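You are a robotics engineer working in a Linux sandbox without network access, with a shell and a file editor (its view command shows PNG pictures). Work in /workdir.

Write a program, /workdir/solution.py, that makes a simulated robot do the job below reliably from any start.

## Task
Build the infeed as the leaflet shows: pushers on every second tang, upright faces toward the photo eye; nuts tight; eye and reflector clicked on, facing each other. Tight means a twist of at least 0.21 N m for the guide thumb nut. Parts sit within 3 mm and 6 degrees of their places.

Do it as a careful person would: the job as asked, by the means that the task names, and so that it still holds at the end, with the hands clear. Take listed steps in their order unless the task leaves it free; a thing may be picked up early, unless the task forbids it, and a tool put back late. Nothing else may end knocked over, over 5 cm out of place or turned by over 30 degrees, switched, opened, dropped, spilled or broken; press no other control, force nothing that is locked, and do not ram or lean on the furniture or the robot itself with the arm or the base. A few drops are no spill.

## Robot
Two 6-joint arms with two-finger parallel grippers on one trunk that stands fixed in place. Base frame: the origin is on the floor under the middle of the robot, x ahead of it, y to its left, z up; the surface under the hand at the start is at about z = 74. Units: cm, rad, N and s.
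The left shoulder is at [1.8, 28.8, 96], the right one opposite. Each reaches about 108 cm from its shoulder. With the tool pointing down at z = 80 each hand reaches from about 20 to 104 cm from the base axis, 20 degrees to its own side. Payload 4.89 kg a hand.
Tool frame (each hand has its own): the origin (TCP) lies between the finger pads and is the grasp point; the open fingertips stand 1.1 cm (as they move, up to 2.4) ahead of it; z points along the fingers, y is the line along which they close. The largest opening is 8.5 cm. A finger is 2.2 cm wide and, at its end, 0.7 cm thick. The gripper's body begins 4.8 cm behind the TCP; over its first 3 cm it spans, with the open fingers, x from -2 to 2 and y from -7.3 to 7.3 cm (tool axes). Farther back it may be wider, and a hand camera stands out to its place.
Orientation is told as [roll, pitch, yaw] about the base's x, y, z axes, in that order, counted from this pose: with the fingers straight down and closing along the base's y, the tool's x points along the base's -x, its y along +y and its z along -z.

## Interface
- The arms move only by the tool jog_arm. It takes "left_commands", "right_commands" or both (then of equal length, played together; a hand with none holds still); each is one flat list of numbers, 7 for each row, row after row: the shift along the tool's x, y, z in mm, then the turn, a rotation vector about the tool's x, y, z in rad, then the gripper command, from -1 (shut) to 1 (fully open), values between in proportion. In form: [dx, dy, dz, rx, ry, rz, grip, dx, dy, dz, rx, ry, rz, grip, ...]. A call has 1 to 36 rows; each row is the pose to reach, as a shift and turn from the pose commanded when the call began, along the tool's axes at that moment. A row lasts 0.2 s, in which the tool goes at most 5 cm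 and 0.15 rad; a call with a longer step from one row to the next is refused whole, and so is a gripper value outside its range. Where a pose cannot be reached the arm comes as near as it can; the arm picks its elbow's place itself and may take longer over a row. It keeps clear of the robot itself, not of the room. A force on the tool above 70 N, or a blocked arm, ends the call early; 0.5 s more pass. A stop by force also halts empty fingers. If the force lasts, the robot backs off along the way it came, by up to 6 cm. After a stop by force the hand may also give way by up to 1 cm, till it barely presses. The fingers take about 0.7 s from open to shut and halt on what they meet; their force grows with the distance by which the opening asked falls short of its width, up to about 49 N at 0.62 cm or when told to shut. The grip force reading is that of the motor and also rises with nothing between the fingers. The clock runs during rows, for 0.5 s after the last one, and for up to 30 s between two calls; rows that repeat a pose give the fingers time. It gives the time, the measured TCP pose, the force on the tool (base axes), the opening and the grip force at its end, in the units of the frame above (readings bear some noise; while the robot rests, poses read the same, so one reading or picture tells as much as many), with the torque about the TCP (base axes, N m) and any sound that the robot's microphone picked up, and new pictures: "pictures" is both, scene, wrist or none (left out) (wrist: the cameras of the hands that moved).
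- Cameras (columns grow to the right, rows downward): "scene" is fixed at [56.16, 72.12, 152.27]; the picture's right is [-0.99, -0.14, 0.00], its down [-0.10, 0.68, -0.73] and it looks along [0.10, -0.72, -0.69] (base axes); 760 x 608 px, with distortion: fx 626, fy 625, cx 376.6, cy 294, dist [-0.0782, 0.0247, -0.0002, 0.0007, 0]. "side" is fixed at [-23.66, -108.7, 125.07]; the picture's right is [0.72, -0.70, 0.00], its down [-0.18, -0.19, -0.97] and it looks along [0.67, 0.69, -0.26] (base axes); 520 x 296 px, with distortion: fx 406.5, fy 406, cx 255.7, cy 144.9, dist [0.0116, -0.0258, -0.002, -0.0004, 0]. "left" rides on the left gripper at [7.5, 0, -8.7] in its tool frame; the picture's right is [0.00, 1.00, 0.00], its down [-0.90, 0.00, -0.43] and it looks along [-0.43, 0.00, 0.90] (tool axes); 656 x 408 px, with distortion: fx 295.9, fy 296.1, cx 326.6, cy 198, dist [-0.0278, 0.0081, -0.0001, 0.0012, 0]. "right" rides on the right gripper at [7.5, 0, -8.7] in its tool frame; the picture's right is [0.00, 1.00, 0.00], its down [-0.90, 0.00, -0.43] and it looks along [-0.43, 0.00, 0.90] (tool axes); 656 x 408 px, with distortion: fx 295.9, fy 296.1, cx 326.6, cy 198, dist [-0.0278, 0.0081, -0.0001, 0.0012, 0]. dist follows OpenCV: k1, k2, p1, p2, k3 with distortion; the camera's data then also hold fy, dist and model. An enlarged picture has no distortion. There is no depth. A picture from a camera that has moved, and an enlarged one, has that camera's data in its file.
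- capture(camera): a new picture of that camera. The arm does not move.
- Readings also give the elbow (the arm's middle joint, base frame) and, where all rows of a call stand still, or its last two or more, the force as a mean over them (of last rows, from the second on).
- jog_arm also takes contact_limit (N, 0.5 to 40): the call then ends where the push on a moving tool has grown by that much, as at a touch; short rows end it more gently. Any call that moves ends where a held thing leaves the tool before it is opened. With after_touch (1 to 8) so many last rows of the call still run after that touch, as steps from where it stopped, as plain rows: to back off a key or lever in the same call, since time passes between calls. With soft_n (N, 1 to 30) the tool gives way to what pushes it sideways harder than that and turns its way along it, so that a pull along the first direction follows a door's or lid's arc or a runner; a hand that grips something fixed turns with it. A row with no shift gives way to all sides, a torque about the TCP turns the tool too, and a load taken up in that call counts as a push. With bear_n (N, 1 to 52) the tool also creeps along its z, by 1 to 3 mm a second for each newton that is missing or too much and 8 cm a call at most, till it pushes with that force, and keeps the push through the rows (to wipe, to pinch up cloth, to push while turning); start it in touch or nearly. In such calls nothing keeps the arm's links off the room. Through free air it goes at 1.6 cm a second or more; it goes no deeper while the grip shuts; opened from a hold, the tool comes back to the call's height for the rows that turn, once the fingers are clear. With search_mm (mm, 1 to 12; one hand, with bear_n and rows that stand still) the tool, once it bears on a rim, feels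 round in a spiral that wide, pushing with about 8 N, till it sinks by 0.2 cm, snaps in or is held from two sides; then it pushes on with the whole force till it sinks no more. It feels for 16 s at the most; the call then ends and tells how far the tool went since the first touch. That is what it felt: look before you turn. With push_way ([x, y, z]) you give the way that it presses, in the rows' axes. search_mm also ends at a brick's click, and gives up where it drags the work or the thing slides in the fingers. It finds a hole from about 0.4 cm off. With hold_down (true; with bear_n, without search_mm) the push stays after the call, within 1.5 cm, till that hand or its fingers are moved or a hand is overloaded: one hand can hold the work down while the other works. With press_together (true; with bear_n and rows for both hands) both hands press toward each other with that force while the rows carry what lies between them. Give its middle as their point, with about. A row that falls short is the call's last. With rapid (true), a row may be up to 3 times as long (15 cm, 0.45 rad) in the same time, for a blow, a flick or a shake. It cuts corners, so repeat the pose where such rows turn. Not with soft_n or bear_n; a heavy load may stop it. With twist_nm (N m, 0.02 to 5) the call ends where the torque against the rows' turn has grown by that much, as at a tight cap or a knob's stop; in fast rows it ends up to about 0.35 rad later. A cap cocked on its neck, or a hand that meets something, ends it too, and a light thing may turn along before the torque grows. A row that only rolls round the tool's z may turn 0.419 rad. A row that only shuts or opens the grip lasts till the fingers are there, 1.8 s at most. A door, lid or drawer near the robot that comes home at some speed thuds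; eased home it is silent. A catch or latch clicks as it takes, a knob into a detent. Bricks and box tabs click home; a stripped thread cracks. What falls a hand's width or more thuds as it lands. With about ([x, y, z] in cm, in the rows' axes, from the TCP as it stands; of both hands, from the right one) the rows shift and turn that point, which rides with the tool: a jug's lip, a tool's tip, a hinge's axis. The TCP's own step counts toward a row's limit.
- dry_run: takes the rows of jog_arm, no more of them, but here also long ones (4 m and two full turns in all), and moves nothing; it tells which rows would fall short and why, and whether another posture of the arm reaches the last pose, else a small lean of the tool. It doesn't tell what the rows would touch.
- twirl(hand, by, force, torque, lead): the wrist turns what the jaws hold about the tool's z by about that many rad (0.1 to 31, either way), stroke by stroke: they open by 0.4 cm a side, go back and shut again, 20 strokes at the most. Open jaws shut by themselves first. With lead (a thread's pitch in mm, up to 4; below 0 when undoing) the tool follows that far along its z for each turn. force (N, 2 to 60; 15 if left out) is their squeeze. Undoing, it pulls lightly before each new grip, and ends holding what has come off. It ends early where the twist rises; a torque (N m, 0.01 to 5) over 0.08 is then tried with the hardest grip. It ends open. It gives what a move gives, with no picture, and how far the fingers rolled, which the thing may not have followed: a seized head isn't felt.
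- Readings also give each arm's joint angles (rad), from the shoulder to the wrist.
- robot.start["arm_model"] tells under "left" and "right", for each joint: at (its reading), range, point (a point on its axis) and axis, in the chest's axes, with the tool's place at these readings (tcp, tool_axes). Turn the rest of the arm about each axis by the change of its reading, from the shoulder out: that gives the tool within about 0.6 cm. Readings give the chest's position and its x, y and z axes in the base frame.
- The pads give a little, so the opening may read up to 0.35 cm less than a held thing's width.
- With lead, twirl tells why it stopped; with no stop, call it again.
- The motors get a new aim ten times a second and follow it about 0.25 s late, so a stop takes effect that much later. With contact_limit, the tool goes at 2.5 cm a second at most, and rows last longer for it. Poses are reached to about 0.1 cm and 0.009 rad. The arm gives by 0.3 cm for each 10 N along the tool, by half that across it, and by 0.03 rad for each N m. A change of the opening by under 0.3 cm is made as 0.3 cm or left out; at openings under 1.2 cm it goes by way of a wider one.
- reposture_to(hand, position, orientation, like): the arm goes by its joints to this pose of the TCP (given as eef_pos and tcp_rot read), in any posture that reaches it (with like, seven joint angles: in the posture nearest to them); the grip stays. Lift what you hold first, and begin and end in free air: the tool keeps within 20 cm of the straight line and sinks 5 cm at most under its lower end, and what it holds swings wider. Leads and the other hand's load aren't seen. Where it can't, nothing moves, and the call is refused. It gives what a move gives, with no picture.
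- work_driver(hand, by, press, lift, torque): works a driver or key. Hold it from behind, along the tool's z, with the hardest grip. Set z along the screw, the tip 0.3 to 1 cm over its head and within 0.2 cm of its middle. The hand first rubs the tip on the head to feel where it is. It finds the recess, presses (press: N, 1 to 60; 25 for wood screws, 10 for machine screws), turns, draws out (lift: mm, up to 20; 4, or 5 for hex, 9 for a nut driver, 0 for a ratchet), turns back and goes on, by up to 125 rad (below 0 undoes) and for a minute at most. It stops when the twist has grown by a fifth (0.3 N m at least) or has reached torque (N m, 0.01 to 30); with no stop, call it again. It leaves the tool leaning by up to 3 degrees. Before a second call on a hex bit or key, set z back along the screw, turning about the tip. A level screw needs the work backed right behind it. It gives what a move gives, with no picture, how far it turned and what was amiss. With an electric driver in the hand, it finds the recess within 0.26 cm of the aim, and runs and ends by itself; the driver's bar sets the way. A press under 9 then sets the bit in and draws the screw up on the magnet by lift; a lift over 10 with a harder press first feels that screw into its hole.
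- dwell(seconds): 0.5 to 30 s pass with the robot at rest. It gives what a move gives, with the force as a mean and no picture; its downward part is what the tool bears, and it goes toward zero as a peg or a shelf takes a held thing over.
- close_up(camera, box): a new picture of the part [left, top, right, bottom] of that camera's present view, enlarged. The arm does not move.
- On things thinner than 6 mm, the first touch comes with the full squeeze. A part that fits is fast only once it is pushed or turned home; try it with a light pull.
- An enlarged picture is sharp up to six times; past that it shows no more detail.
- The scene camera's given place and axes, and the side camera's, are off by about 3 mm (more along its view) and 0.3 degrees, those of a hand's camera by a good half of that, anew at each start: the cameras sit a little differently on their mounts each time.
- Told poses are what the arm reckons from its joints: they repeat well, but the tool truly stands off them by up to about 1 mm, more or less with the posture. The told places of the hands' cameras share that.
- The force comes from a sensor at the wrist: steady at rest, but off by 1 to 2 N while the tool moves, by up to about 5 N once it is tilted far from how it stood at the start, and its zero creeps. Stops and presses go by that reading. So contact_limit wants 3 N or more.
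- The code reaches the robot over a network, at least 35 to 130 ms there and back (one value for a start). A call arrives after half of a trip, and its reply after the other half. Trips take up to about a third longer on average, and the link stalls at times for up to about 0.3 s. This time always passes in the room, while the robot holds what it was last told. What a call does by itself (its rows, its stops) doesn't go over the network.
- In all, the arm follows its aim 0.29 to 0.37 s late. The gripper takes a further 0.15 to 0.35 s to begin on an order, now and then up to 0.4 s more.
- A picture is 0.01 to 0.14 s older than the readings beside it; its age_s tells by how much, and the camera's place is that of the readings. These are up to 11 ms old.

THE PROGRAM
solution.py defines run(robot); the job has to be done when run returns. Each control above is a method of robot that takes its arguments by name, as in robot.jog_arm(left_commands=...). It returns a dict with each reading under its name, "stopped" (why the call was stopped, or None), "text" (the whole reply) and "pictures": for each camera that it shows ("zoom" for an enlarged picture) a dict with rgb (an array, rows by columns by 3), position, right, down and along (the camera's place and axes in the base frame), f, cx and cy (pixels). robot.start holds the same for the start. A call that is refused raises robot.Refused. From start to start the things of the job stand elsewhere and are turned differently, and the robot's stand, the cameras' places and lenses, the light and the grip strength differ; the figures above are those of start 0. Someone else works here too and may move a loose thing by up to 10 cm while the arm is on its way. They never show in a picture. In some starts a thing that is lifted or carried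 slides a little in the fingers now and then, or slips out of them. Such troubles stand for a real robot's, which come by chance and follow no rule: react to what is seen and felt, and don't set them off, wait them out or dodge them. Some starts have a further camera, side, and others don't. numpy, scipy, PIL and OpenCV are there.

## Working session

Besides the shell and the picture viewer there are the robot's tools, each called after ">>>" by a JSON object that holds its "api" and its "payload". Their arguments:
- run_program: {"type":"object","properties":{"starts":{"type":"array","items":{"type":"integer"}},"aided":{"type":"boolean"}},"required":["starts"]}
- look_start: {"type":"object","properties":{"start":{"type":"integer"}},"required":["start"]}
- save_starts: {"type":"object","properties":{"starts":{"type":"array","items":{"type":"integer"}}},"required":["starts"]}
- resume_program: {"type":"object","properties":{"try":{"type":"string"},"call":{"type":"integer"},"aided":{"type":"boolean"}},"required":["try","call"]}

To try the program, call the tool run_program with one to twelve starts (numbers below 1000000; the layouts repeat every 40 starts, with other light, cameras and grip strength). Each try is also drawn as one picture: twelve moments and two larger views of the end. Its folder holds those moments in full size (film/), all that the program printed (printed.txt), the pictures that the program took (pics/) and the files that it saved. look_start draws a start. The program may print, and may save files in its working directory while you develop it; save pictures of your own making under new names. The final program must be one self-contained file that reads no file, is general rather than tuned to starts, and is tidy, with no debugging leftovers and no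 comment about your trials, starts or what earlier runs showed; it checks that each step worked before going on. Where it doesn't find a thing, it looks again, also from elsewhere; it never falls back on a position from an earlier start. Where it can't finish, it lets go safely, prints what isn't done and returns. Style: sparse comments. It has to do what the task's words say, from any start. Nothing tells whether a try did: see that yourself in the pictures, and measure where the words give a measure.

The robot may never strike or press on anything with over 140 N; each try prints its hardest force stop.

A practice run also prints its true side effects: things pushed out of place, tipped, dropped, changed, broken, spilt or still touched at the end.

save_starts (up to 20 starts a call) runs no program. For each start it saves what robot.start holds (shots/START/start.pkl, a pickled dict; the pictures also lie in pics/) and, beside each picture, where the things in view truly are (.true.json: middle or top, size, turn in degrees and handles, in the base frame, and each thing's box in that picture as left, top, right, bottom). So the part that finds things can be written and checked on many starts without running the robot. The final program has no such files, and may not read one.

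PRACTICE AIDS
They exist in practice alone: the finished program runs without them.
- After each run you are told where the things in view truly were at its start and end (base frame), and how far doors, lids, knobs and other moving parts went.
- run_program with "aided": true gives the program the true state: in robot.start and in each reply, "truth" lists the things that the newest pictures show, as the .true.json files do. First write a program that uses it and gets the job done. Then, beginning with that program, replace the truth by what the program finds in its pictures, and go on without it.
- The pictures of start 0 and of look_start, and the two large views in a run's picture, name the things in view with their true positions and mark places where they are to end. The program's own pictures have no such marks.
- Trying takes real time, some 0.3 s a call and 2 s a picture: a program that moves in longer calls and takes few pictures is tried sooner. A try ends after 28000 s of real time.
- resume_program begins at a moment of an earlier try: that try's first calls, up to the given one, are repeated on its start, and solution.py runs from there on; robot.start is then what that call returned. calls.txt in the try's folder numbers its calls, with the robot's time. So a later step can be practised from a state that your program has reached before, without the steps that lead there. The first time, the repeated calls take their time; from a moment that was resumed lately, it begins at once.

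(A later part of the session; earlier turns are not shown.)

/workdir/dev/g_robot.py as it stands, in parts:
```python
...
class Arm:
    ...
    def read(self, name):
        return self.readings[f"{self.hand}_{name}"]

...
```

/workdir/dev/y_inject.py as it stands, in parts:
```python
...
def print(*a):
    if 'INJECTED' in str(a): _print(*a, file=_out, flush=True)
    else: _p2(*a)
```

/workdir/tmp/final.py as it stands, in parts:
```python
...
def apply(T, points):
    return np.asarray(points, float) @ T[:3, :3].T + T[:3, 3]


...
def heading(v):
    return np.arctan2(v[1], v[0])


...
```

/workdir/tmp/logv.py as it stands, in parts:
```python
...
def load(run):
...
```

View /workdir/runs/031_start107/film.png

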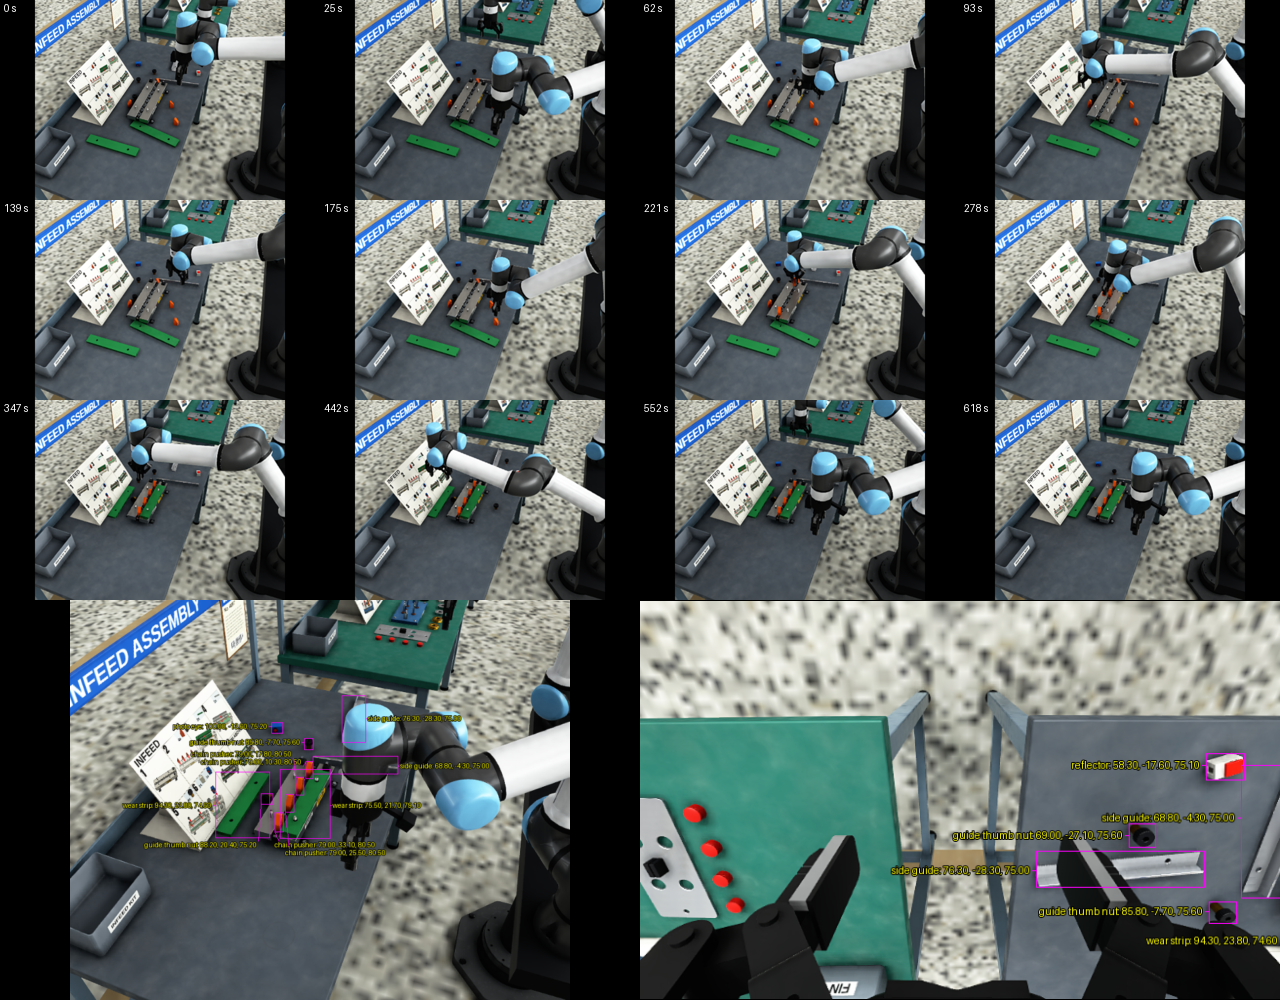

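```bash
cd /workdir && cat tmp/mc_gen.py; echo ------; cat tmp/mc_eval.py; echo -----; cat tmp/mc_why.py; ls -la tmp/*.pkl 2>/dev/null | head
```

```text
# drop outcomes from my own physics model; writes mc.pkl
import sys,glob; __name__='m'
exec(open('/workdir/tmp/logv.py').read())
import mujoco
def q(T): x,y,z,w=Rotation.from_matrix(T[:3,:3]).as_quat(); return f'{w} {x} {y} {z}'
def model(bodies,kind):
    meshes={}; xml=''
    def geoms(shape):
        out=''
        for i,s in enumerate(shape.solids):
            if shape is LEAFLET and i==2: continue
            n=f'm{id(shape)}_{i}'; meshes[n]=' '.join(map(str,(s/100).ravel())); out+=f'<geom type="mesh" mesh="{n}"/>'
        return out
    for shape,T in bodies: xml+=f'<body pos="{" ".join(map(str,T[:3,3]/100))}" quat="{q(T)}">{geoms(shape)}</body>'
    xml+=f'<body><freejoint/>{geoms(kind.shape)}</body>'
    a=''.join(f'<mesh name="{n}" vertex="{v}"/>' for n,v in meshes.items())
    return mujoco.MjModel.from_xml_string(f'<mujoco><option timestep="0.001" cone="elliptic"/><default><geom solref="0.005 0.6" friction="0.6 0.002 0.0001" condim="6" density="1500"/></default><asset>{a}</asset><worldbody>{xml}</worldbody></mujoco>')
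rng=np.random.default_rng(0); out=[]
for r in sorted(glob.glob('/workdir/runs/012_*'))+sorted(glob.glob('/workdir/runs/015_*')):
    run=r.split('/')[-1]
    if not os.path.exists(r+'/log.pkl'): continue
    vs,L=load(run); del vs
    for n,st in L['states'].items():
        j=job_of(run,st); sc=j.scene
        kind=next((k for k in KIT if j.open_places(k)),None)
        m=kind and j.next_move(kind)
        if not m: continue
        kind=m.part.kind; sc.loose.remove(m.part)
        M=model(sc.bodies()+[(BENCH,sc.conveyor),(SURROUNDINGS,sc.conveyor)],kind); D=mujoco.MjData(M)
        A,B=m.pick.tools[m.index],m.place.tools[m.index]; H=inv(m.grasp)
        def up(T): 
            low=min(apply(T@H,kind.shape.corners)[:,2].min()-1,T[2,3]-2); return shifted(T,Z*max(SAFE-low,0))
        path=m.arm.line(up(A),up(B),4.2)
        for k in range(6):
            u=rng.random(); v=np.zeros(3)
            if u<0.3: T=shifted(A,Z*rng.uniform(3,up(A)[2,3]-A[2,3])); v=Z*10
            else:
                i=rng.integers(len(path)); T=path[i]; v=(path[min(i+1,len(path)-1)]-T)[:3,3]/0.2
            T=T@H@pose(turn=rot(rng.normal(0,0.1,3)))
            mujoco.mj_resetData(M,D); D.qpos[:3]=T[:3,3]/100; D.qpos[3:]=list(map(float,q(T).split())); D.qvel[:3]=v/100; D.qvel[3:]=rng.normal(0,0.5 if kind.long else 2.5,3)
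            mujoco.mj_step(M,D,2500)
            w,x,y,z=D.qpos[3:]; E=kind.plain(pose(D.qpos[:3]*100,Rotation.from_quat([x,y,z,w]).as_matrix()))
            out.append(dict(run=run,st=dict(st,loose=[(p.kind.name,p.T,p.score) for p in sc.loose]),kind=kind.name,T=E,start=T))
    print(run,len(out),flush=True)
pickle.dump(out,open('mc.pkl','wb'))
------
# usage: mc_eval.py all|fail [part of parts]
import sys,collections; A=sys.argv[1:]; __name__='m'
exec(open('/workdir/tmp/logv.py').read())
cases=pickle.load(open('mc.pkl','rb'))
def chain(c,verbose=False):
    j=job_of(c['run'],c['st']); sc=j.scene; kind=KN[c['kind']]; part=Part(kind,c['T'],1.0); sc.loose.append(part); steps=[]
    if part.middle[2]<70: return 'floor',steps
    for _ in range(8):
        P=Planner(sc,j.arms,part,j.open_places(kind)); m=P.best()
        if not m:
            sc.loose=[p for p in sc.loose if p.kind is not kind or p is part]; m=j.next_move(kind)
            if not m: return 'noplan',steps
        steps.append(f"w{m.width}"+('' if m.part is part else 'other'))
        if m.place.final: return 'ok',steps
        k=m.part.kind; T=m.place.T; m.part.T=T
        if k.rest(T)[0]@T[2,:3]>-0.99: m.part.T=k.lying(k.rest(T)[0],m.part.middle,heading(T[:,0])); steps.append('topple')
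    return 'loop',steps
def describe(i):
    c=cases[i]; kind=KN[c['kind']]; L=inv(c['st']['conveyor'])@c['T']; mid=apply(L,kind.shape.middle)
    return f"{i} {c['kind'][-6:]} at {mid.round(1)} down {-c['T'][2,:3].round(1)} xaxis {L[:3,0].round(1)} built {len(c['st']['built'])}"
if A and A[0] in('all','fail'):
    k,n=int(A[1]),int(A[2]); f=f'mc_res{k}.pkl'
    res=pickle.load(open(f,'rb')) if A[0]=='fail' else {}
    for i in range(k,len(cases),n):
        if A[0]=='fail' and res.get(i,['x'])[0] in('ok','floor'): continue
        t=time.process_time(); res[i]=(*chain(cases[i]),time.process_time()-t); pickle.dump(res,open(f,'wb'))
elif A and A[0]=='show':
    res={}; [res.update(pickle.load(open(f'mc_res{k}.pkl','rb'))) for k in (0,1)]
    tab=collections.defaultdict(collections.Counter)
    for i,r in res.items(): tab[cases[i]['kind']][r[0]]+=1
    for k,v in tab.items(): print(k,dict(v))
    print('time',np.percentile([r[2] for r in res.values()],[50,90,99,100]))
    for i in sorted(res,key=lambda i:(cases[i]['kind'],i)):
        if res[i][0] in A[1:]: print(describe(i),res[i][1],f'{res[i][2]:.0f}s')
-----
import sys; sys.argv=sys.argv[:1]
exec(open('/workdir/tmp/mc_eval.py').read())
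res={}; [res.update(pickle.load(open(f'mc_res{k}.pkl','rb'))) for k in (0,1)]
tab=collections.defaultdict(list)
for i,r in sorted(res.items()):
    if r[0] in('ok','floor'): continue
    c=cases[i]; j=job_of(c['run'],c['st']); sc=j.scene; kind=KN[c['kind']]; part=Part(kind,c['T'],1.0)
    def pk():
        P=Planner(sc,j.arms,part); return P.cheapest(P.pick,[P.pick]) is not None
    why='pickable' if pk() else None
    if not why:
        sc.loose=[]; why='neighbours' if pk() else 'blocked'
    tab[(kind.name,why,'on' if part.middle[2]>77.6 else 'bench')].append(i)
for k in sorted(tab): print(k,tab[k])
print(len(res))
-rw-r--r-- 1 agent agent     6752 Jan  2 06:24 tmp/conv.pkl
-rw-r--r-- 1 agent agent     1376 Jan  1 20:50 tmp/convfit.pkl
-rw-r--r-- 1 agent agent     1450 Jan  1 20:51 tmp/convfit2.pkl
-rw-r--r-- 1 agent agent        0 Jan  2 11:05 tmp/log.pkl
-rw-r--r-- 1 agent agent   967157 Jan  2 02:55 tmp/mc.pkl
-rw-r--r-- 1 agent agent    18977 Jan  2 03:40 tmp/mc_res0.pkl
-rw-r--r-- 1 agent agent    19091 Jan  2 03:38 tmp/mc_res1.pkl
-rw-r--r-- 1 agent agent 49552577 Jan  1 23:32 tmp/nutcases.pkl
-rw-r--r-- 1 agent agent    22259 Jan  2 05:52 tmp/sock.pkl
```

```bash
cd /workdir/tmp && python mc_eval.py show noplan loop | head -90; python mc_why.py
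```

```text
pusher {'ok': 282, 'noplan': 4, 'floor': 2}
wear strip {'ok': 151, 'noplan': 4, 'loop': 1}
side guide {'ok': 129, 'noplan': 13, 'loop': 2}
thumb nut {'ok': 307, 'noplan': 11, 'floor': 12}
photo eye {'ok': 113, 'floor': 1}
reflector {'ok': 93, 'floor': 3}
time [ 0.61  5.67 20.76 83.97]
96 pusher at [-7.3 -7.2 -3.4] down [ 0.   1.  -0.1] xaxis [ 0.1  1.  -0. ] built 0 [] 2s
101 pusher at [-5.5  0.1  0.7] down [-0.9  0.   0.4] xaxis [-0.   0.4  0.9] built 0 [] 2s
792 pusher at [-3.6 -6.9 -3.6] down [-0.8 -0.   0.5] xaxis [0.5 0.  0.8] built 2 [] 2s
940 pusher at [-8.1  2.   0.8] down [-0.8  0.   0.5] xaxis [-0.5  0.2  0.8] built 3 ['w2.8other'] 7s
134  guide at [ 7.4 -8.  -3.6] down [-0.  -0.2  1. ] xaxis [ 1. -0.  0.] built 6 ['w2.8other'] 1s
252  guide at [ 10.2 -10.5  -4.1] down [ 0.  -0.5  0.8] xaxis [ 1. -0. -0.] built 6 ['w2.8other'] 1s
264  guide at [29.8 -4.1 -1.5] down [-0.2 -0.5  0.8] xaxis [-1.  -0.   0.2] built 7 ['w2.8other'] 1s
265  guide at [31.4  6.8 -4.1] down [-0.  -0.5  0.8] xaxis [-1.  -0.3  0. ] built 7 ['w2.8other', 'w3.6other', 'w2.8other'] 3s
270  guide at [ 13.2 -13.4  -4.1] down [ 0.  -0.5  0.8] xaxis [-1.  -0.1 -0. ] built 7 ['w2.8other'] 1s
280  guide at [-0.5  5.5  2. ] down [-0.  -0.8  0.6] xaxis [-1.  -0.2  0. ] built 7 [] 0s
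398  guide at [8.2 1.2 2.4] down [ 0.  -1.   0.3] xaxis [-0.6  0.8 -0. ] built 6 ['w2.8other'] 4s
402  guide at [19.  -9.9 -4.1] down [-0.  -0.5  0.8] xaxis [0.6 0.8 0. ] built 7 ['w2.8other'] 1s
403  guide at [ 0.9 -9.5 -2.3] down [-0. -1. -0.] xaxis [1.  0.1 0. ] built 7 ['w2.8other', 'w2.8other', 'w2.8other', 'w2.8other', 'w2.8other', 'w2.8other', 'w2.8other', 'w2.8other'] 84s
630  guide at [13.6 -2.9  1.5] down [ 0.  -0.6  0.8] xaxis [ 0.7  0.7 -0. ] built 7 ['w2.8other', 'w2.8other'] 5s
818  guide at [10.4 -4.2  2.1] down [-0.  -0.1  1. ] xaxis [-0.6  0.8  0. ] built 6 ['w3.6other', 'w2.8other', 'w2.8other', 'w2.8other', 'w2.8other', 'w2.8other', 'w2.8other', 'w2.8other'] 53s
967  guide at [16.4 -0.5  1.2] down [ 0.2 -0.9  0.3] xaxis [ 0.7 -0.7 -0.2] built 6 ['w2.8other'] 2s
972  guide at [22.9  4.4 -4.1] down [ 0.  -0.5  0.8] xaxis [ 0.2  1.  -0. ] built 7 ['w2.8other'] 1s
973  guide at [20.   4.  -4.1] down [ 0.  -0.5  0.8] xaxis [-0.1  1.  -0. ] built 7 ['w2.8other'] 1s
1072  guide at [24.4 -3.5 -2.3] down [ 0.1 -0.3  1. ] xaxis [ 0.3  0.9 -0.1] built 6 [] 0s
151 mb nut at [-6.1 -0.   2.9] down [ 1.  -0.   0.2] xaxis [-0.  -0.2 -1. ] built 9 [] 13s
153 mb nut at [-6.  -0.4  2.6] down [ 0.7 -0.   0.7] xaxis [ 0.5 -0.5 -0.7] built 9 [] 28s
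164 mb nut at [ 6.4 -0.1  1.5] down [ 0.5 -0.  -0.9] xaxis [ 0.8 -0.3 -0.5] built 11 [] 24s
296 mb nut at [ 8.8 -0.2  2.5] down [ 1.   0.  -0.1] xaxis [-0.1 -0.  -1. ] built 10 [] 14s
298 mb nut at [ 8.7 -0.2  2.2] down [ 0.9 -0.  -0.5] xaxis [-0.5 -0.  -0.9] built 10 [] 18s
638 mb nut at [ 8.7 -0.4  2.6] down [ 1. -0. -0.] xaxis [-0.  0. -1.] built 8 [] 13s
653 mb nut at [-5.7  7.1 -3.2] down [ 1.   0.  -0.3] xaxis [-0.3  0.1 -1. ] built 9 [] 7s
654 mb nut at [ 8.4 -0.2  2.6] down [ 0.6  0.  -0.8] xaxis [ 0.1  0.8 -0.6] built 10 [] 14s
762 mb nut at [7.8 0.2 2.6] down [ 0.6  0.  -0.8] xaxis [ 0.2 -0.8 -0.6] built 11 [] 23s
981 mb nut at [ 7.5 -0.2  2. ] down [ 1.   0.  -0.1] xaxis [-0.1  0.  -1. ] built 8 [] 14s
1095 mb nut at [-6.5 -0.2  2.5] down [ 0.5  0.  -0.9] xaxis [ 0.   0.9 -0.5] built 10 [] 9s
129  strip at [ 0.6 11.8 -2.3] down [ 0.   0.7 -0.7] xaxis [-1.  0. -0.] built 5 ['w2.8other'] 2s
238  strip at [-2.7 12.5 -2.2] down [ 0.   0.8 -0.6] xaxis [-1. -0. -0.] built 4 [] 0s
807  strip at [-2.6  8.1 -2.3] down [-0.  -0.7 -0.7] xaxis [-1.  0.  0.] built 4 ['w2.8other'] 2s
1058  strip at [-2.2 -8.7 -1.4] down [-0.1 -0.4 -0.9] xaxis [-1.   0.   0.1] built 4 ['w2.8other', 'w2.4other', 'w2.4other', 'w2.4other', 'w2.4other', 'w2.4other', 'w2.4other', 'w2.4other'] 40s
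1065  strip at [ 0.1  9.8 -3.2] down [ 0.   0.1 -1. ] xaxis [ 1.  0. -0.] built 5 [] 0s
('pusher', 'blocked', 'bench') [96, 792]
('pusher', 'blocked', 'on') [101, 940]
('side guide', 'blocked', 'bench') [134, 403]
('side guide', 'blocked', 'on') [280]
('side guide', 'pickable', 'bench') [252, 264, 265, 270, 402, 972, 973, 1072]
('side guide', 'pickable', 'on') [398, 630, 818, 967]
('thumb nut', 'blocked', 'bench') [653]
('thumb nut', 'blocked', 'on') [151, 153, 164, 296, 298, 638, 654, 762, 981, 1095]
('wear strip', 'blocked', 'bench') [129, 238, 807, 1058, 1065]
1128
```

```bash
cd /workdir && cat tmp/resume.py dev/y_resume.py dev/y_inject.py; cd tmp; python - <<'E'
__name__='m'
exec(open('/workdir/tmp/logv.py').read())
vs,L=load('031_start107'); print(sorted(L['states']))
st=L['states'][276]; print(st['leaflet'][:3,3], np.degrees(heading(st['leaflet'][:,0])), apply(st['leaflet'],[(-13,-9.4,0),(13,-9.4,0)]))
for n,T,s in st['loose']: print(n,apply(T,KN[n].shape.middle),s)
E
```

```text
# usage: resume.py RUN N 'python code'  -> dev/y_resume.py
import sys,zlib,base64; A=sys.argv[1:]; __name__='m'
exec(open('/workdir/tmp/logv.py').read())
vs,L=load(A[0]); st=L['states'][int(A[1])]
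start=pickle.load(open(f"/workdir/shots/{int(A[0].split('start')[1])}/start.pkl",'rb'))
start['pictures']={h:dict(start['pictures'][h],rgb=0*start['pictures'][h]['rgb']) for h in HANDS}
blob=base64.b64encode(zlib.compress(pickle.dumps((start,st)))).decode()
open('/workdir/dev/y_resume.py','w').write(f'''

import zlib, base64
_start, _st = pickle.loads(zlib.decompress(base64.b64decode("{blob}")))
def _run(robot):
    class Fake: start = _start
    job = Job(Fake); KN = {{k.name: k for k in KIT}}; s = job.scene; st = _st
    s.conveyor, s.leaflet, s.bench = st['conveyor'], st['leaflet'], st['bench']
    s.loose = [Part(KN[n], T, c) for n, T, c in st['loose']]; s.built = [Part(KN[n], T, c) for n, T, c in st['built']]
    job.busy = {{a for a, b in zip(job.arms, st['busy']) if b}}
    for i, a in enumerate(job.arms):
        a.robot = robot; a.readings.update(robot.start); a.tool = a.measured(); a.aim, a.opening, a.correction = st['aim'][i], st['opening'][i], st['corr'][i]
        print(a.hand, a.tool[:3, 3], a.aim[:3, 3])
    job.lost_at = next(iter(job.busy)).tool[:3, 3]
    try:
        {A[2]}
    except (Trouble, Stuck) as e: print('Not done', e)
''')


import zlib, base64
_start, _st = pickle.loads(zlib.decompress(base64.b64decode("eJzt2At4lOWdKPBwU0ppvZTuKgWMe9o1WogJd5ScbwTsoBFaLnq8cBuSCRNNMjFMBLRYqkVEZxerowetx61StVrr2su2VNGJSPW4nrZubQ+rdtHivaBVFKstrfvNLYRAEKvPOec5z+/3PEy++d7/+77/9/+970zIir7XPty/LG95piJ98OJUsrU1Xp+Znu6bii9NZc5c17usLNXYHJ+/+ITyqsqqAU3xhtT8eLxhfmsyvHPOmKrKMdXDy0eHTeOHl1dXjakcN3ZuIShV1zq/LZkKg8LGqpHDc93zL8X2hmRbXbzQundb2D3Zdn57j+2NLYvibfMXxVpPKB9fOWbkHneLA3dme26ysSVVHmtZ1BTPpTyiqnLk2DCd8Gf1qPHFoasrJ1TnFlA5Lv86Zlx1PiAMLM4Yb1qYXJLPZvSE4eWjJlSODyPC/uG65w5oa1yU2KMqYypHjwoHGF85MleUqsoJE0pBe1Sl67oKzT0UpdjYc1WKAd3LssftLnUp3O9WmKrKUeNG58bLl6dYlrHVY3M/xnepSy5uTOeii3WpHhMuMlzyqHGVo3KFGVdZVT13QF0ivjhVHhalMdWYbCmkXRp7wtguIbGl+RTOqc61jMhtmKrRhaUNL+yf3Nvq0nKHd11/eHfu3Ez6oMIuzUTLitIDu+7VzNxMRTRyyknRuwdd+NtoZMqAmtZ1mwdEI2fnftScHy9GFx9PPjpYsHDaL9+4Y1fniJ0X8XSXLZyP3SukS+wn99zS7xt/SLctnolGji6kmz5sr33eZb2H7bXb81NlH9/0jVufm/VONPvgHX96qenKKbvnDP5yT3muMRrsCoty96CLosG7f/f4CwtOWt3Zq7TU/HMulOWZORU7N66ZE41MfilXzKnRSGzSmvDeQ/H0J/Y4CYWa1/44n3y0o7whLxo5K8iP0Bnetej7K8zHu5yR969itzPzvh0O7X6GutT98L0PUpfCH773cSpUavPv/8f3R3zyjGhQegS7K//u07lCTwofwcBT7p03Jthd+eDfu613d+kjx/+x8Jg6Jt1WrGWsfMa2lcPWh7tsz7NWSCBTfKyd80bOLCvu9y4HLxebD3+9GJU9YezWbUMmj9hdnXxz6W5n3B7Ne9e2FBePp/u3Ntal2tvCuXJ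fM31zWyp/1b8z3/TftLQ3ty6rnF+XbItXNrc3pRpjbW2xZZn0wPlt8bpky+JUW3tdKnNNJt0vH5lJH9xSXwi5JlNbtjIzudfCzKrMzExFba/aPisziap0v/rUstZ4rkvvhvGZ1ZcXWvuke03MTJ8+/dT3QvmX2rJUZuHqyUfUDNi8rnX5yZFj56zZuLP/lEi+xtfNiWTC5nS//NPIJI5PjMzNlhjdda6JYe+rH/vK1OzyaUFh0a8HP11TvWTE0fODfO++9cklLfvp/NATn48fuXV7MGLykG1bx56dve77A8+/68qnC537xZqSLYv20/vs+hOf+eI/hNFvHzR/7WmnB8XRsvnevRrCndx2cX4x6d51S8N3qcbrQzeE75aF7xIdhX3cuyH3ru2rhba+9Y2L97XcfoU5K3bc86XzblhyY/aSrY+sve+6FcXMB2djI0+vOu6OWUFpGxRW0JysjzeFn9JtsfrGWHjRL7Yo/2kd3P/mj06++V8fTPdpW7Rw79mmre017aretX1WZRIT0r3bq7s+xC/v6yFOWhEZWAYAAAAAAAAAAAAAAAAAAAAAAAAAAAAAAAAAAAAAAAAAAAAAAAAAAAAAAAAAAAAAAAAAAAAAAAAAAAAAAAAAAAAAAAAAAAAAAAAAAAAAAAAAAAAAAAAAAAAAAAAAAAAAAAAAAAAAAAAAAAAAAAAAAAAAAAAAAAAAAAAAAAAAAAAAAAAAAAAAAAAAAAAAAAAAAAAAAAAAAAAAAAAAAAAAAAAAAAAAAAAAAAAAAAAAAAAAAAAAAAAAAAAAAAAAAAAAAAAAAAAAAAAAAAAAAAAAAAAAAAAAAAAAAAAAAAAAAAAAAAAAAAAAAAAAAAAAAAAAAAAAAAAAAAAAAAAAAAAAAAAAAAAAAAAAAAAAAAAAAAAAAAAAAAAAAAAAAAAAAAAAAAAAAAAAAAAAAAAAAAAAAAAAAAAAAAAAAAAAAAAAAAAAAAAAAAAAAAAAAAAAAAAAAAAAAAAAAAAAAAAAAAAAAAAAAAAAAAAAAAAAAAAAAAAAAAAAAAAAAAAAAAAAAAAAAAAAAAAAAAAAAAAAAAAAAAAAAAAAAAAAAAAAAAAAAAAAAAAAAAAAAAAAAAAAAAAAAAAAAAAAAAAAAAAAAAAAAAAAAAAAAAAAAAAAAAAAAAAAAAAAAAAAAAAAAAAAAAAAAAAAAAAAAAAAAAAAAAAAAAAAAAAAAAAAAAAAAAAAAAAAAAAAAAAAAAAAAAAAAAAAAAAAAAAAAAAAAAAAAAAAAAAAAAAAAAAAAAAAAAAAAAAAAAAAAAAAAAAAAAAAAAAAAAAAAAAAAAAAAAAAAAAAAAAAAAAAAAAAAAAAAAAAAAAAAAAAAAAAAAAAAAAAAAAAAAAAAAAAAAAAAAAAAAAAAAAAAAAAAAAAAAAAAAAAAAAAAAAAAAAAAAAAAAAAAAAAAAAAAAAAAAAAAAAAAAAAAAAAAAAAAAAAAAAAAAAAAAAAAAAAAAAAAAAAAAAAAAAAAAAAAAAAAAAAAAAAAAAAAAAAAAAAAAAAAAAAAAAAAAAAAAAAAAAAAAAAAAAAAAAAAAAAAAAAAAAAAADwQV37816Fi0wqs7A93a+tcVEilVmeqUj3b00ubkw1JlsyieMTI2vLVmYSo1dlZmYqanvV9gnfTFw9+Yi3K+as2bgzGrnh+pzyjpoBm9e1Np8TyQ1WGqvn3se3rOu1od/MoJDA68EfLz53Q+qaM4N87771ySX7m/rylWc/seG57cH8g39+5Iynzsmu3DZj/bCVTxc694s1JVsW7ad3KXrE5CHbto49NSiOls31TpwRjbRd3JCT7l23NBONpBpzy7shfLcsfJfoyOeb7t2Qe9f21UJb3/rGxftabL/CjBU77vnSeTcsuTF7ydZH1t533YrizIOzsZGnVx13x6yg9EAK+Tcn6+NNmfRBbbH6xlh40S+2KD5/cSYaPJhou6d8042J+r1mmra217Sretf2WZVJnLd60orIwP/TWwkAAAAAAAAAAAAAAAAAAAAAAAAAAAAAAAAAAAAAAAAAAAAAAAAAAAAAAAAAAAAAAAAAAAAAAAAAAAAAAAAAAAAAAAAAAAAAAAAAAAAAAAAAAAAAAAAAAAAAAAAAAAAAAAAAAAAAAAAAAAAAAAAAAAAAAAAAAAAAAAAAAAAAAAAAAAAAAAAAAAAAAAAAAAAAAAAAAAAAAAAAAAAAAAAAAAAAAAAAAAAAAAAAAAAAAAAAAAAAAAAAAAAAAAAAAAAAAAAAAAAAAAAAAAAAAAAAAAAAAAAAAAAAAAAAAAAAAAAAAAAAAAAAAAAAAAAAAAAAAAAAAAAAAAAAAAAAAAAAAAAAAAAAAAAAAAAAAAAAAAAAAAAAAAAAAAAAAAAAAAAAAAAAAAAAAAA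AAAAAAAAAAAAAAAAAAAAAAAAAAAAAAAAAAAAAAAAAAAAAAAAAAAAAAAAAAAAAAAAAAAAAAAAAAAAAAAAAAAAAAAAAAAAAAAAAAAAAAAAAAAAAAAAAAAAAAAAAAAAAAAAAAAAAAAAAAAAAAAAAAAAAAAAAAAAAAAAAAAAAAAAAAAAAAAAAAAAAAAAAAAAAAAAAAAAAAAAAAAAAAAAAAAAAAAAAAAAAAAAAAAAAAAAAAAAAAAAAAAAAAAAAAAAAAAAAAAAAAAAAAAAAAAAAAAAAAAAAAAAAAAAAAAAAAAAAAAAAAAAAAAAAAAAAAAAAAAAAAAAAAAAAAAAAAAAAAAAAAAAAAAAAAAAAAAAAAAAAAAAAAAAAAAAAAAAAAAAAAAAAAAAAAAAAAAAAAAAAAAAAAAAAAAAAAAAAAAAAAAAAAAAAAAAAAAAAAAAAAAAAAAAAAAAAAAAAAAAAAAAAAAAAAAAAAAAAAAAAAAAAAAAAAAAAAAAAAAAAAAAAAAAAAAAAAAAAAAAAAAAAAAAAAAAAAAAAAAAAAAAAAAAAAAAAAAAAAAAAAAAAAAAAAAAAAAAAAAAAAAAAAAAAAAAAAAAAAAAAAAAAAAAAAAAAAAAAAAAAAAAAAAAAAAAAAAAAAAAAAAD4/8C1m/+mcJFJZRa2t6c/Fmtrnt+crI83ZZZnKtJ9m+INqfxV71gqMzdTEc0+/sihjx0776Zo9sENf659/fpzoqWhosFfftA2dNbP/iMa7Fr+l5HfbJgYDd793Jrzj/5Obdhr09B/u2XYuni6X1usZVE8N1RutI6DN6x+a0DF0mikeBHPz/HHVY3bhz8fjwbvfWHDy7NOPDR/t3Oe0kX+bnDzMz8Z/42ZZdHIQS8efulVk54sjLCjZfKdy+67Oxr51CGD/+mBCx6N9zxbR//klK8fe/lV0UjxIh5m2ZpsbEmVsowcUZw5cvK+Uoj8l4qdG9fMOTYamfidlcPWz9j+gZqDZ2dsC2/PjEYmv9iQE87y8Xxcofekn4bX21ZGI1O35H4eFY1E3sn3KDRPObemdd3mAWHchvw03ZpPiRQznzKgGDfuzVE54SL7xpY2Li6tca/qRrOvd8ky+/h19619ZOsl0eC1l37d8IuTduy5iL1779H8Pr2DUnN2382lu51xweQ7jqs6fWSsMPgJY7duGzJ5RDQ7bXl26lceuzoalDKPpw9a3NRYH8+vcnVBPN0nVdea6VadQsXDZ3Xhb6N3D7oonv5YKplsmh9bGu+sUKke0exxpQmLMxfSKN0tzR4NivkUFlHKsnR3d33j7eGpaFyUyB+0xK356M07nv/HK87fEi750SefODn9yy6n7N2nWv9xy+x/CY/bwONOnvbS78I7R09KvnTEt8NeO7973W3fPDyeuP3/7fOVuKf7yerY58kKXluf38vRjpq/L5yND9IcqSoNPunbxRM45bJ8XPFs1G0OD8W3oh3jiucyUlMVHpGa8wvN0cMK57LjmLsH5XZFt+ba0tzlsWg+IDKq2BxP/KTHQxXscag215895K7+1dHg1UeHDnpuwxMf7FDtv3dQas7us7nz7u5hjtvnbh5c2uyd2zWxsctpSmzqoRqf2lb4EEs83P38BJ1jd50x2Pv8DD7AhNrb23NfUf3rki0XxJcl2zKJ4xMja8tWZhKjV2VmZipqe9X2re17WSYxId27YXxm9eWFu30SNdOnTz/1vVD+pbYs/A5cPXnFb1d97pnNw88OPnP8b2b++b3fB6W6/al59uhXvjozUryfLcWV2l++esPo2oeqImX79Hpww/U5s3po3x2X+ypOH9wUjzU0xVM9ruWtMNM5t+x45wenLAgmb3n8qT91yXRi2a1LvvzCWZFJhfvZBcW4Uvu82JW7rtle3WOm+R8rZh5Ypv0WxlvqEvvIs8/KQsVHv1/FB5aVXTeprOym8N8NkwpjNiWTi/O/JaQ/1hYP61CX2s9jzZViXK9Fi258M35/c9nbg4bMezU7pvq0o1ac92Tw56GP37tt7uzI187Z+MrsOctqRhXuZ0txX//x336rz+1jOvZYemjG/1q79gu3XFSzftjKbTPWH1gpEiPC75u6WFOsLXPNAW22yf03TR710MQFYffLwqhVmfBrJ9HevLC8pX3/D757tiXffqB5/c+WTot0z6509aO5n9z6T+kX9uq3R9wBPvhzB/UqKzv3b8OXyf1vGdh++Meu6FzGuUPDu39N/r/6wzHDfjlweo/5X/Otu85K3jSkh/z++vwvu+SV03/6+Q+f/6Arht5+9ad6rn9iyM8er6qb+JHn/4XqKVN2/tcdu7dRayKZSpbHl8X3u422L/tdcuxvXg3W/P7XL760pe7+sy75lz99s/fm4NaLr/36Mc99MVJ6/86ny2854dFlNa8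W4rOv1fzbbSe1juzonlbp0GyfER6bxz74MiKXTc28dcobH/ox7HrnlF0nDfxSpPt8paub6g85ednxJ3bLv1vcX/EYDj2tT9M3ftyZf/j/iIXtjU35/0ekD2ptX5yI7/9DrKdvnvqdQy9cuZ9vnvemHDXw9qtH95Dv60H+eVx5YN88Xdfzw6t+8ckzD3mz83nMep/n0VP+2c1/WDjo0p7zv2rHjHu3zP70R57/8Ojgwz79szc+dP7j+n6v3wMres5/+B3P3zuvuudj/dfmP2FW3dAdS3d86PyvfvGK1067pOf81z34g3u3vHTsR57/kA2Dnz/sjN0fSwOWxGNt5YtTbY2t+z0Hd63M55ct5Vua4eTFa49+JTartI6gFFdq3/nwFd/+yaaP5jewruu4atLOxy4et/s5fPl9nkNP+X8vcWj0lZtn9Jj/0/Ne6/jNgx99/j/cuWPdIbVv7H4Oi8P/FJcvag9f/688h7cr5qzZ+MIHX8ed0aWXvvbdHbs/X/vWJdvach+v+1vFq5+7szmX5fghE6JLt50afOOJa7cc8e+nZ0e+cP+7n7jzjuw7m3/UPrR/bfblUXUN74Rxu75236/n/aU+++wlU4e93XBrsO2R1ODgF6cHb124/ubvlMWDs/q/GPwhjDv2rhurbz90c/ZAVrG//P7w8vqb3s1V8fKb//n7qdnZz/7woNfmNceC2476Su9eRz4aXPmFdx8e89XZwQlLpp62K4z7+MgjVyx4+4zsu0+8ce+NU9PZ717w5Yu+1xjLzht3062X9fpvwaMTn6/OjTe1fNamlXc8dUD5hV9Vzcn2wp+89pfriu3/vX+iZlq2ZnvHZVVbt2fvatx11Nr009ny3G/Jw4ZFjrrpgr9/L5z7xIf/rm7Yj6dmT31r9UNfGhzJli04Zcv/TCwPWvtvbGw47qjg0u+nT7w+7PfY0fd/vnrr9mDFr1Y8Oajy6I4PW8uy773w+6pNM7Njzl1asf257dnPzvuHt7648uls/83rWmsGDIsc87uLz8jVsKzfU5GbzzwnW3bsv25Yd2VtUJY/Wj/JrhjwidevqD4ze/F5522aGvar/o+234TjBGHncIQDyy+e7hNrbH6/ShZ7ZOvPmPuZhxYeMXH2rwZ8YsMlUzYMujv62wsHnRppnnTli/f+6IgNpZGnXv35ww+/+TMTc3nUXFEbGdDy8oYHwvifP/rW9tXLDyrFZfN/4Hj7rMiHrWT6zt7/fNTUZ7NndYxpPDO9LdtyZMW5zx4ezbavffKB6PbZkdsuXfPZ2eH9W6+desERU58NfnrRiSc909oQjDhmwfSrl+wITj9t7WemLVyQDd783ztPXbggWLjtazeGpyab3bHqsI2fPvOA8ounD062xlsaWxblqtn1k6AYFsl/EkSD50YV/qiZ7ruwffGy/F/7Lo+3X5ap/E+JedtY")))
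def _run(robot):
    class Fake: start = _start
    job = Job(Fake); KN = {k.name: k for k in KIT}; s = job.scene; st = _st
    s.conveyor, s.leaflet, s.bench = st['conveyor'], st['leaflet'], st['bench']
    s.loose = [Part(KN[n], T, c) for n, T, c in st['loose']]; s.built = [Part(KN[n], T, c) for n, T, c in st['built']]
    job.busy = {a for a, b in zip(job.arms, st['busy']) if b}
    for i, a in enumerate(job.arms):
        a.robot = robot; a.readings.update(robot.start); a.tool = a.measured(); a.aim, a.opening, a.correction = st['aim'][i], st['opening'][i], st['corr'][i]
        print(a.hand, a.tool[:3, 3], a.aim[:3, 3])
    job.lost_at = next(iter(job.busy)).tool[:3, 3]
    try:
        job.search(GUIDE); [job.carry_out(job.next_move(GUIDE)) for _ in range(2)]; print("real", [(p.kind.name, p.middle, -p.T[2, :3]) for p in s.loose if p.kind is GUIDE])
    except (Trouble, Stuck) as e: print('Not done', e)
_turn = Job.turn_over
def turn_over(self, move):
    arm = move.arm; mv = arm.move
    def traced(*a, **k):
        r = mv(*a, **k); v = arm.view(); print(f"   trace #{LOG['n']} view {v.id} gap {arm.gap} tcp {arm.tool[:3, 3]} r {r}"); return r
    arm.move = traced; search = self.search
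    def untraced(k): arm.move = mv; self.search = search; search(k)
    self.search = untraced
    try: _turn(self, move)
    finally: arm.move = mv; self.search = search
Job.turn_over = turn_over


# ================= dev-only: drops parts on purpose, on the move, to practise finding them
_rng = np.random.default_rng(int(time.time()) + os.getpid())
LOG['drops'] = {}
_bring = Job.bring
def bring(self, move):
    kind, arm = move.part.kind, move.arm
    key = (kind, sum(p.kind is kind for p in self.scene.built))
    first = key not in LOG['drops']; LOG['drops'][key] = 1
    if not first or _rng.random() > {PUSHER: 0.6, NUT: 0.75}.get(kind, 0.9): return _bring(self, move)
    ask = arm.ask
    def dropping(control, **k):
        name = f"{arm.hand}_commands"
        if control == 'jog_arm' and 'contact_limit' not in k:
            rows = np.reshape(k[name], (-1, 7)); n = _rng.integers(min(2, len(rows) - 1), len(rows))
            rows[n:, 6] = (arm.gap + 1.0) / OPEN * 2 - 1; k[name] = list(map(float, rows[:n + 3].ravel()))
            arm.ask = ask; arm.call(control, None, **k); arm.move(hold=2)
            raise Trouble(f"INJECTED {kind.name} row {n} of {len(rows)}")
        return ask(control, **k)
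    arm.ask = dropping
    try: _bring(self, move)
    finally: arm.ask = ask
Job.bring = bring
def screw_down(self, move, seat):
    move.arm.call("twirl", hand=move.arm.hand, by=4, force=20, torque=NUT_TORQUE, lead=THREAD_PITCH)
    self.let_go(move.arm, move.release)
    move.place.T = shifted(move.place.T, 0.8 * Z)
Job.screw_down = screw_down
_p2 = print
def print(*a):
    if 'INJECTED' in str(a): _print(*a, file=_out, flush=True)
    else: _p2(*a)
[33, 77, 96, 115, 134, 153, 173, 185, 200, 214, 222, 276, 285]
[105.49  23.71  74.  ] -89.51462602899215 [[95.98 36.63 74.  ]
 [96.2  10.63 74.  ]]
photo eye [ 99.88 -13.42  75.18] 1.0163515609900975
thumb nut [62.76 18.66 75.6 ] 1.0643082048156671
side guide [68.65 -4.21 75.03] 1.0360908140378104
thumb nut [85.55 -7.46 75.6 ] 1.0834566716111234
reflector [ 58.34 -17.57  75.06] 1.106180887052318
side guide [ 76.27 -28.3   75.03] 0.9696496794646373
thumb nut [ 68.93 -27.06  75.6 ] 1.0192326468586592
```

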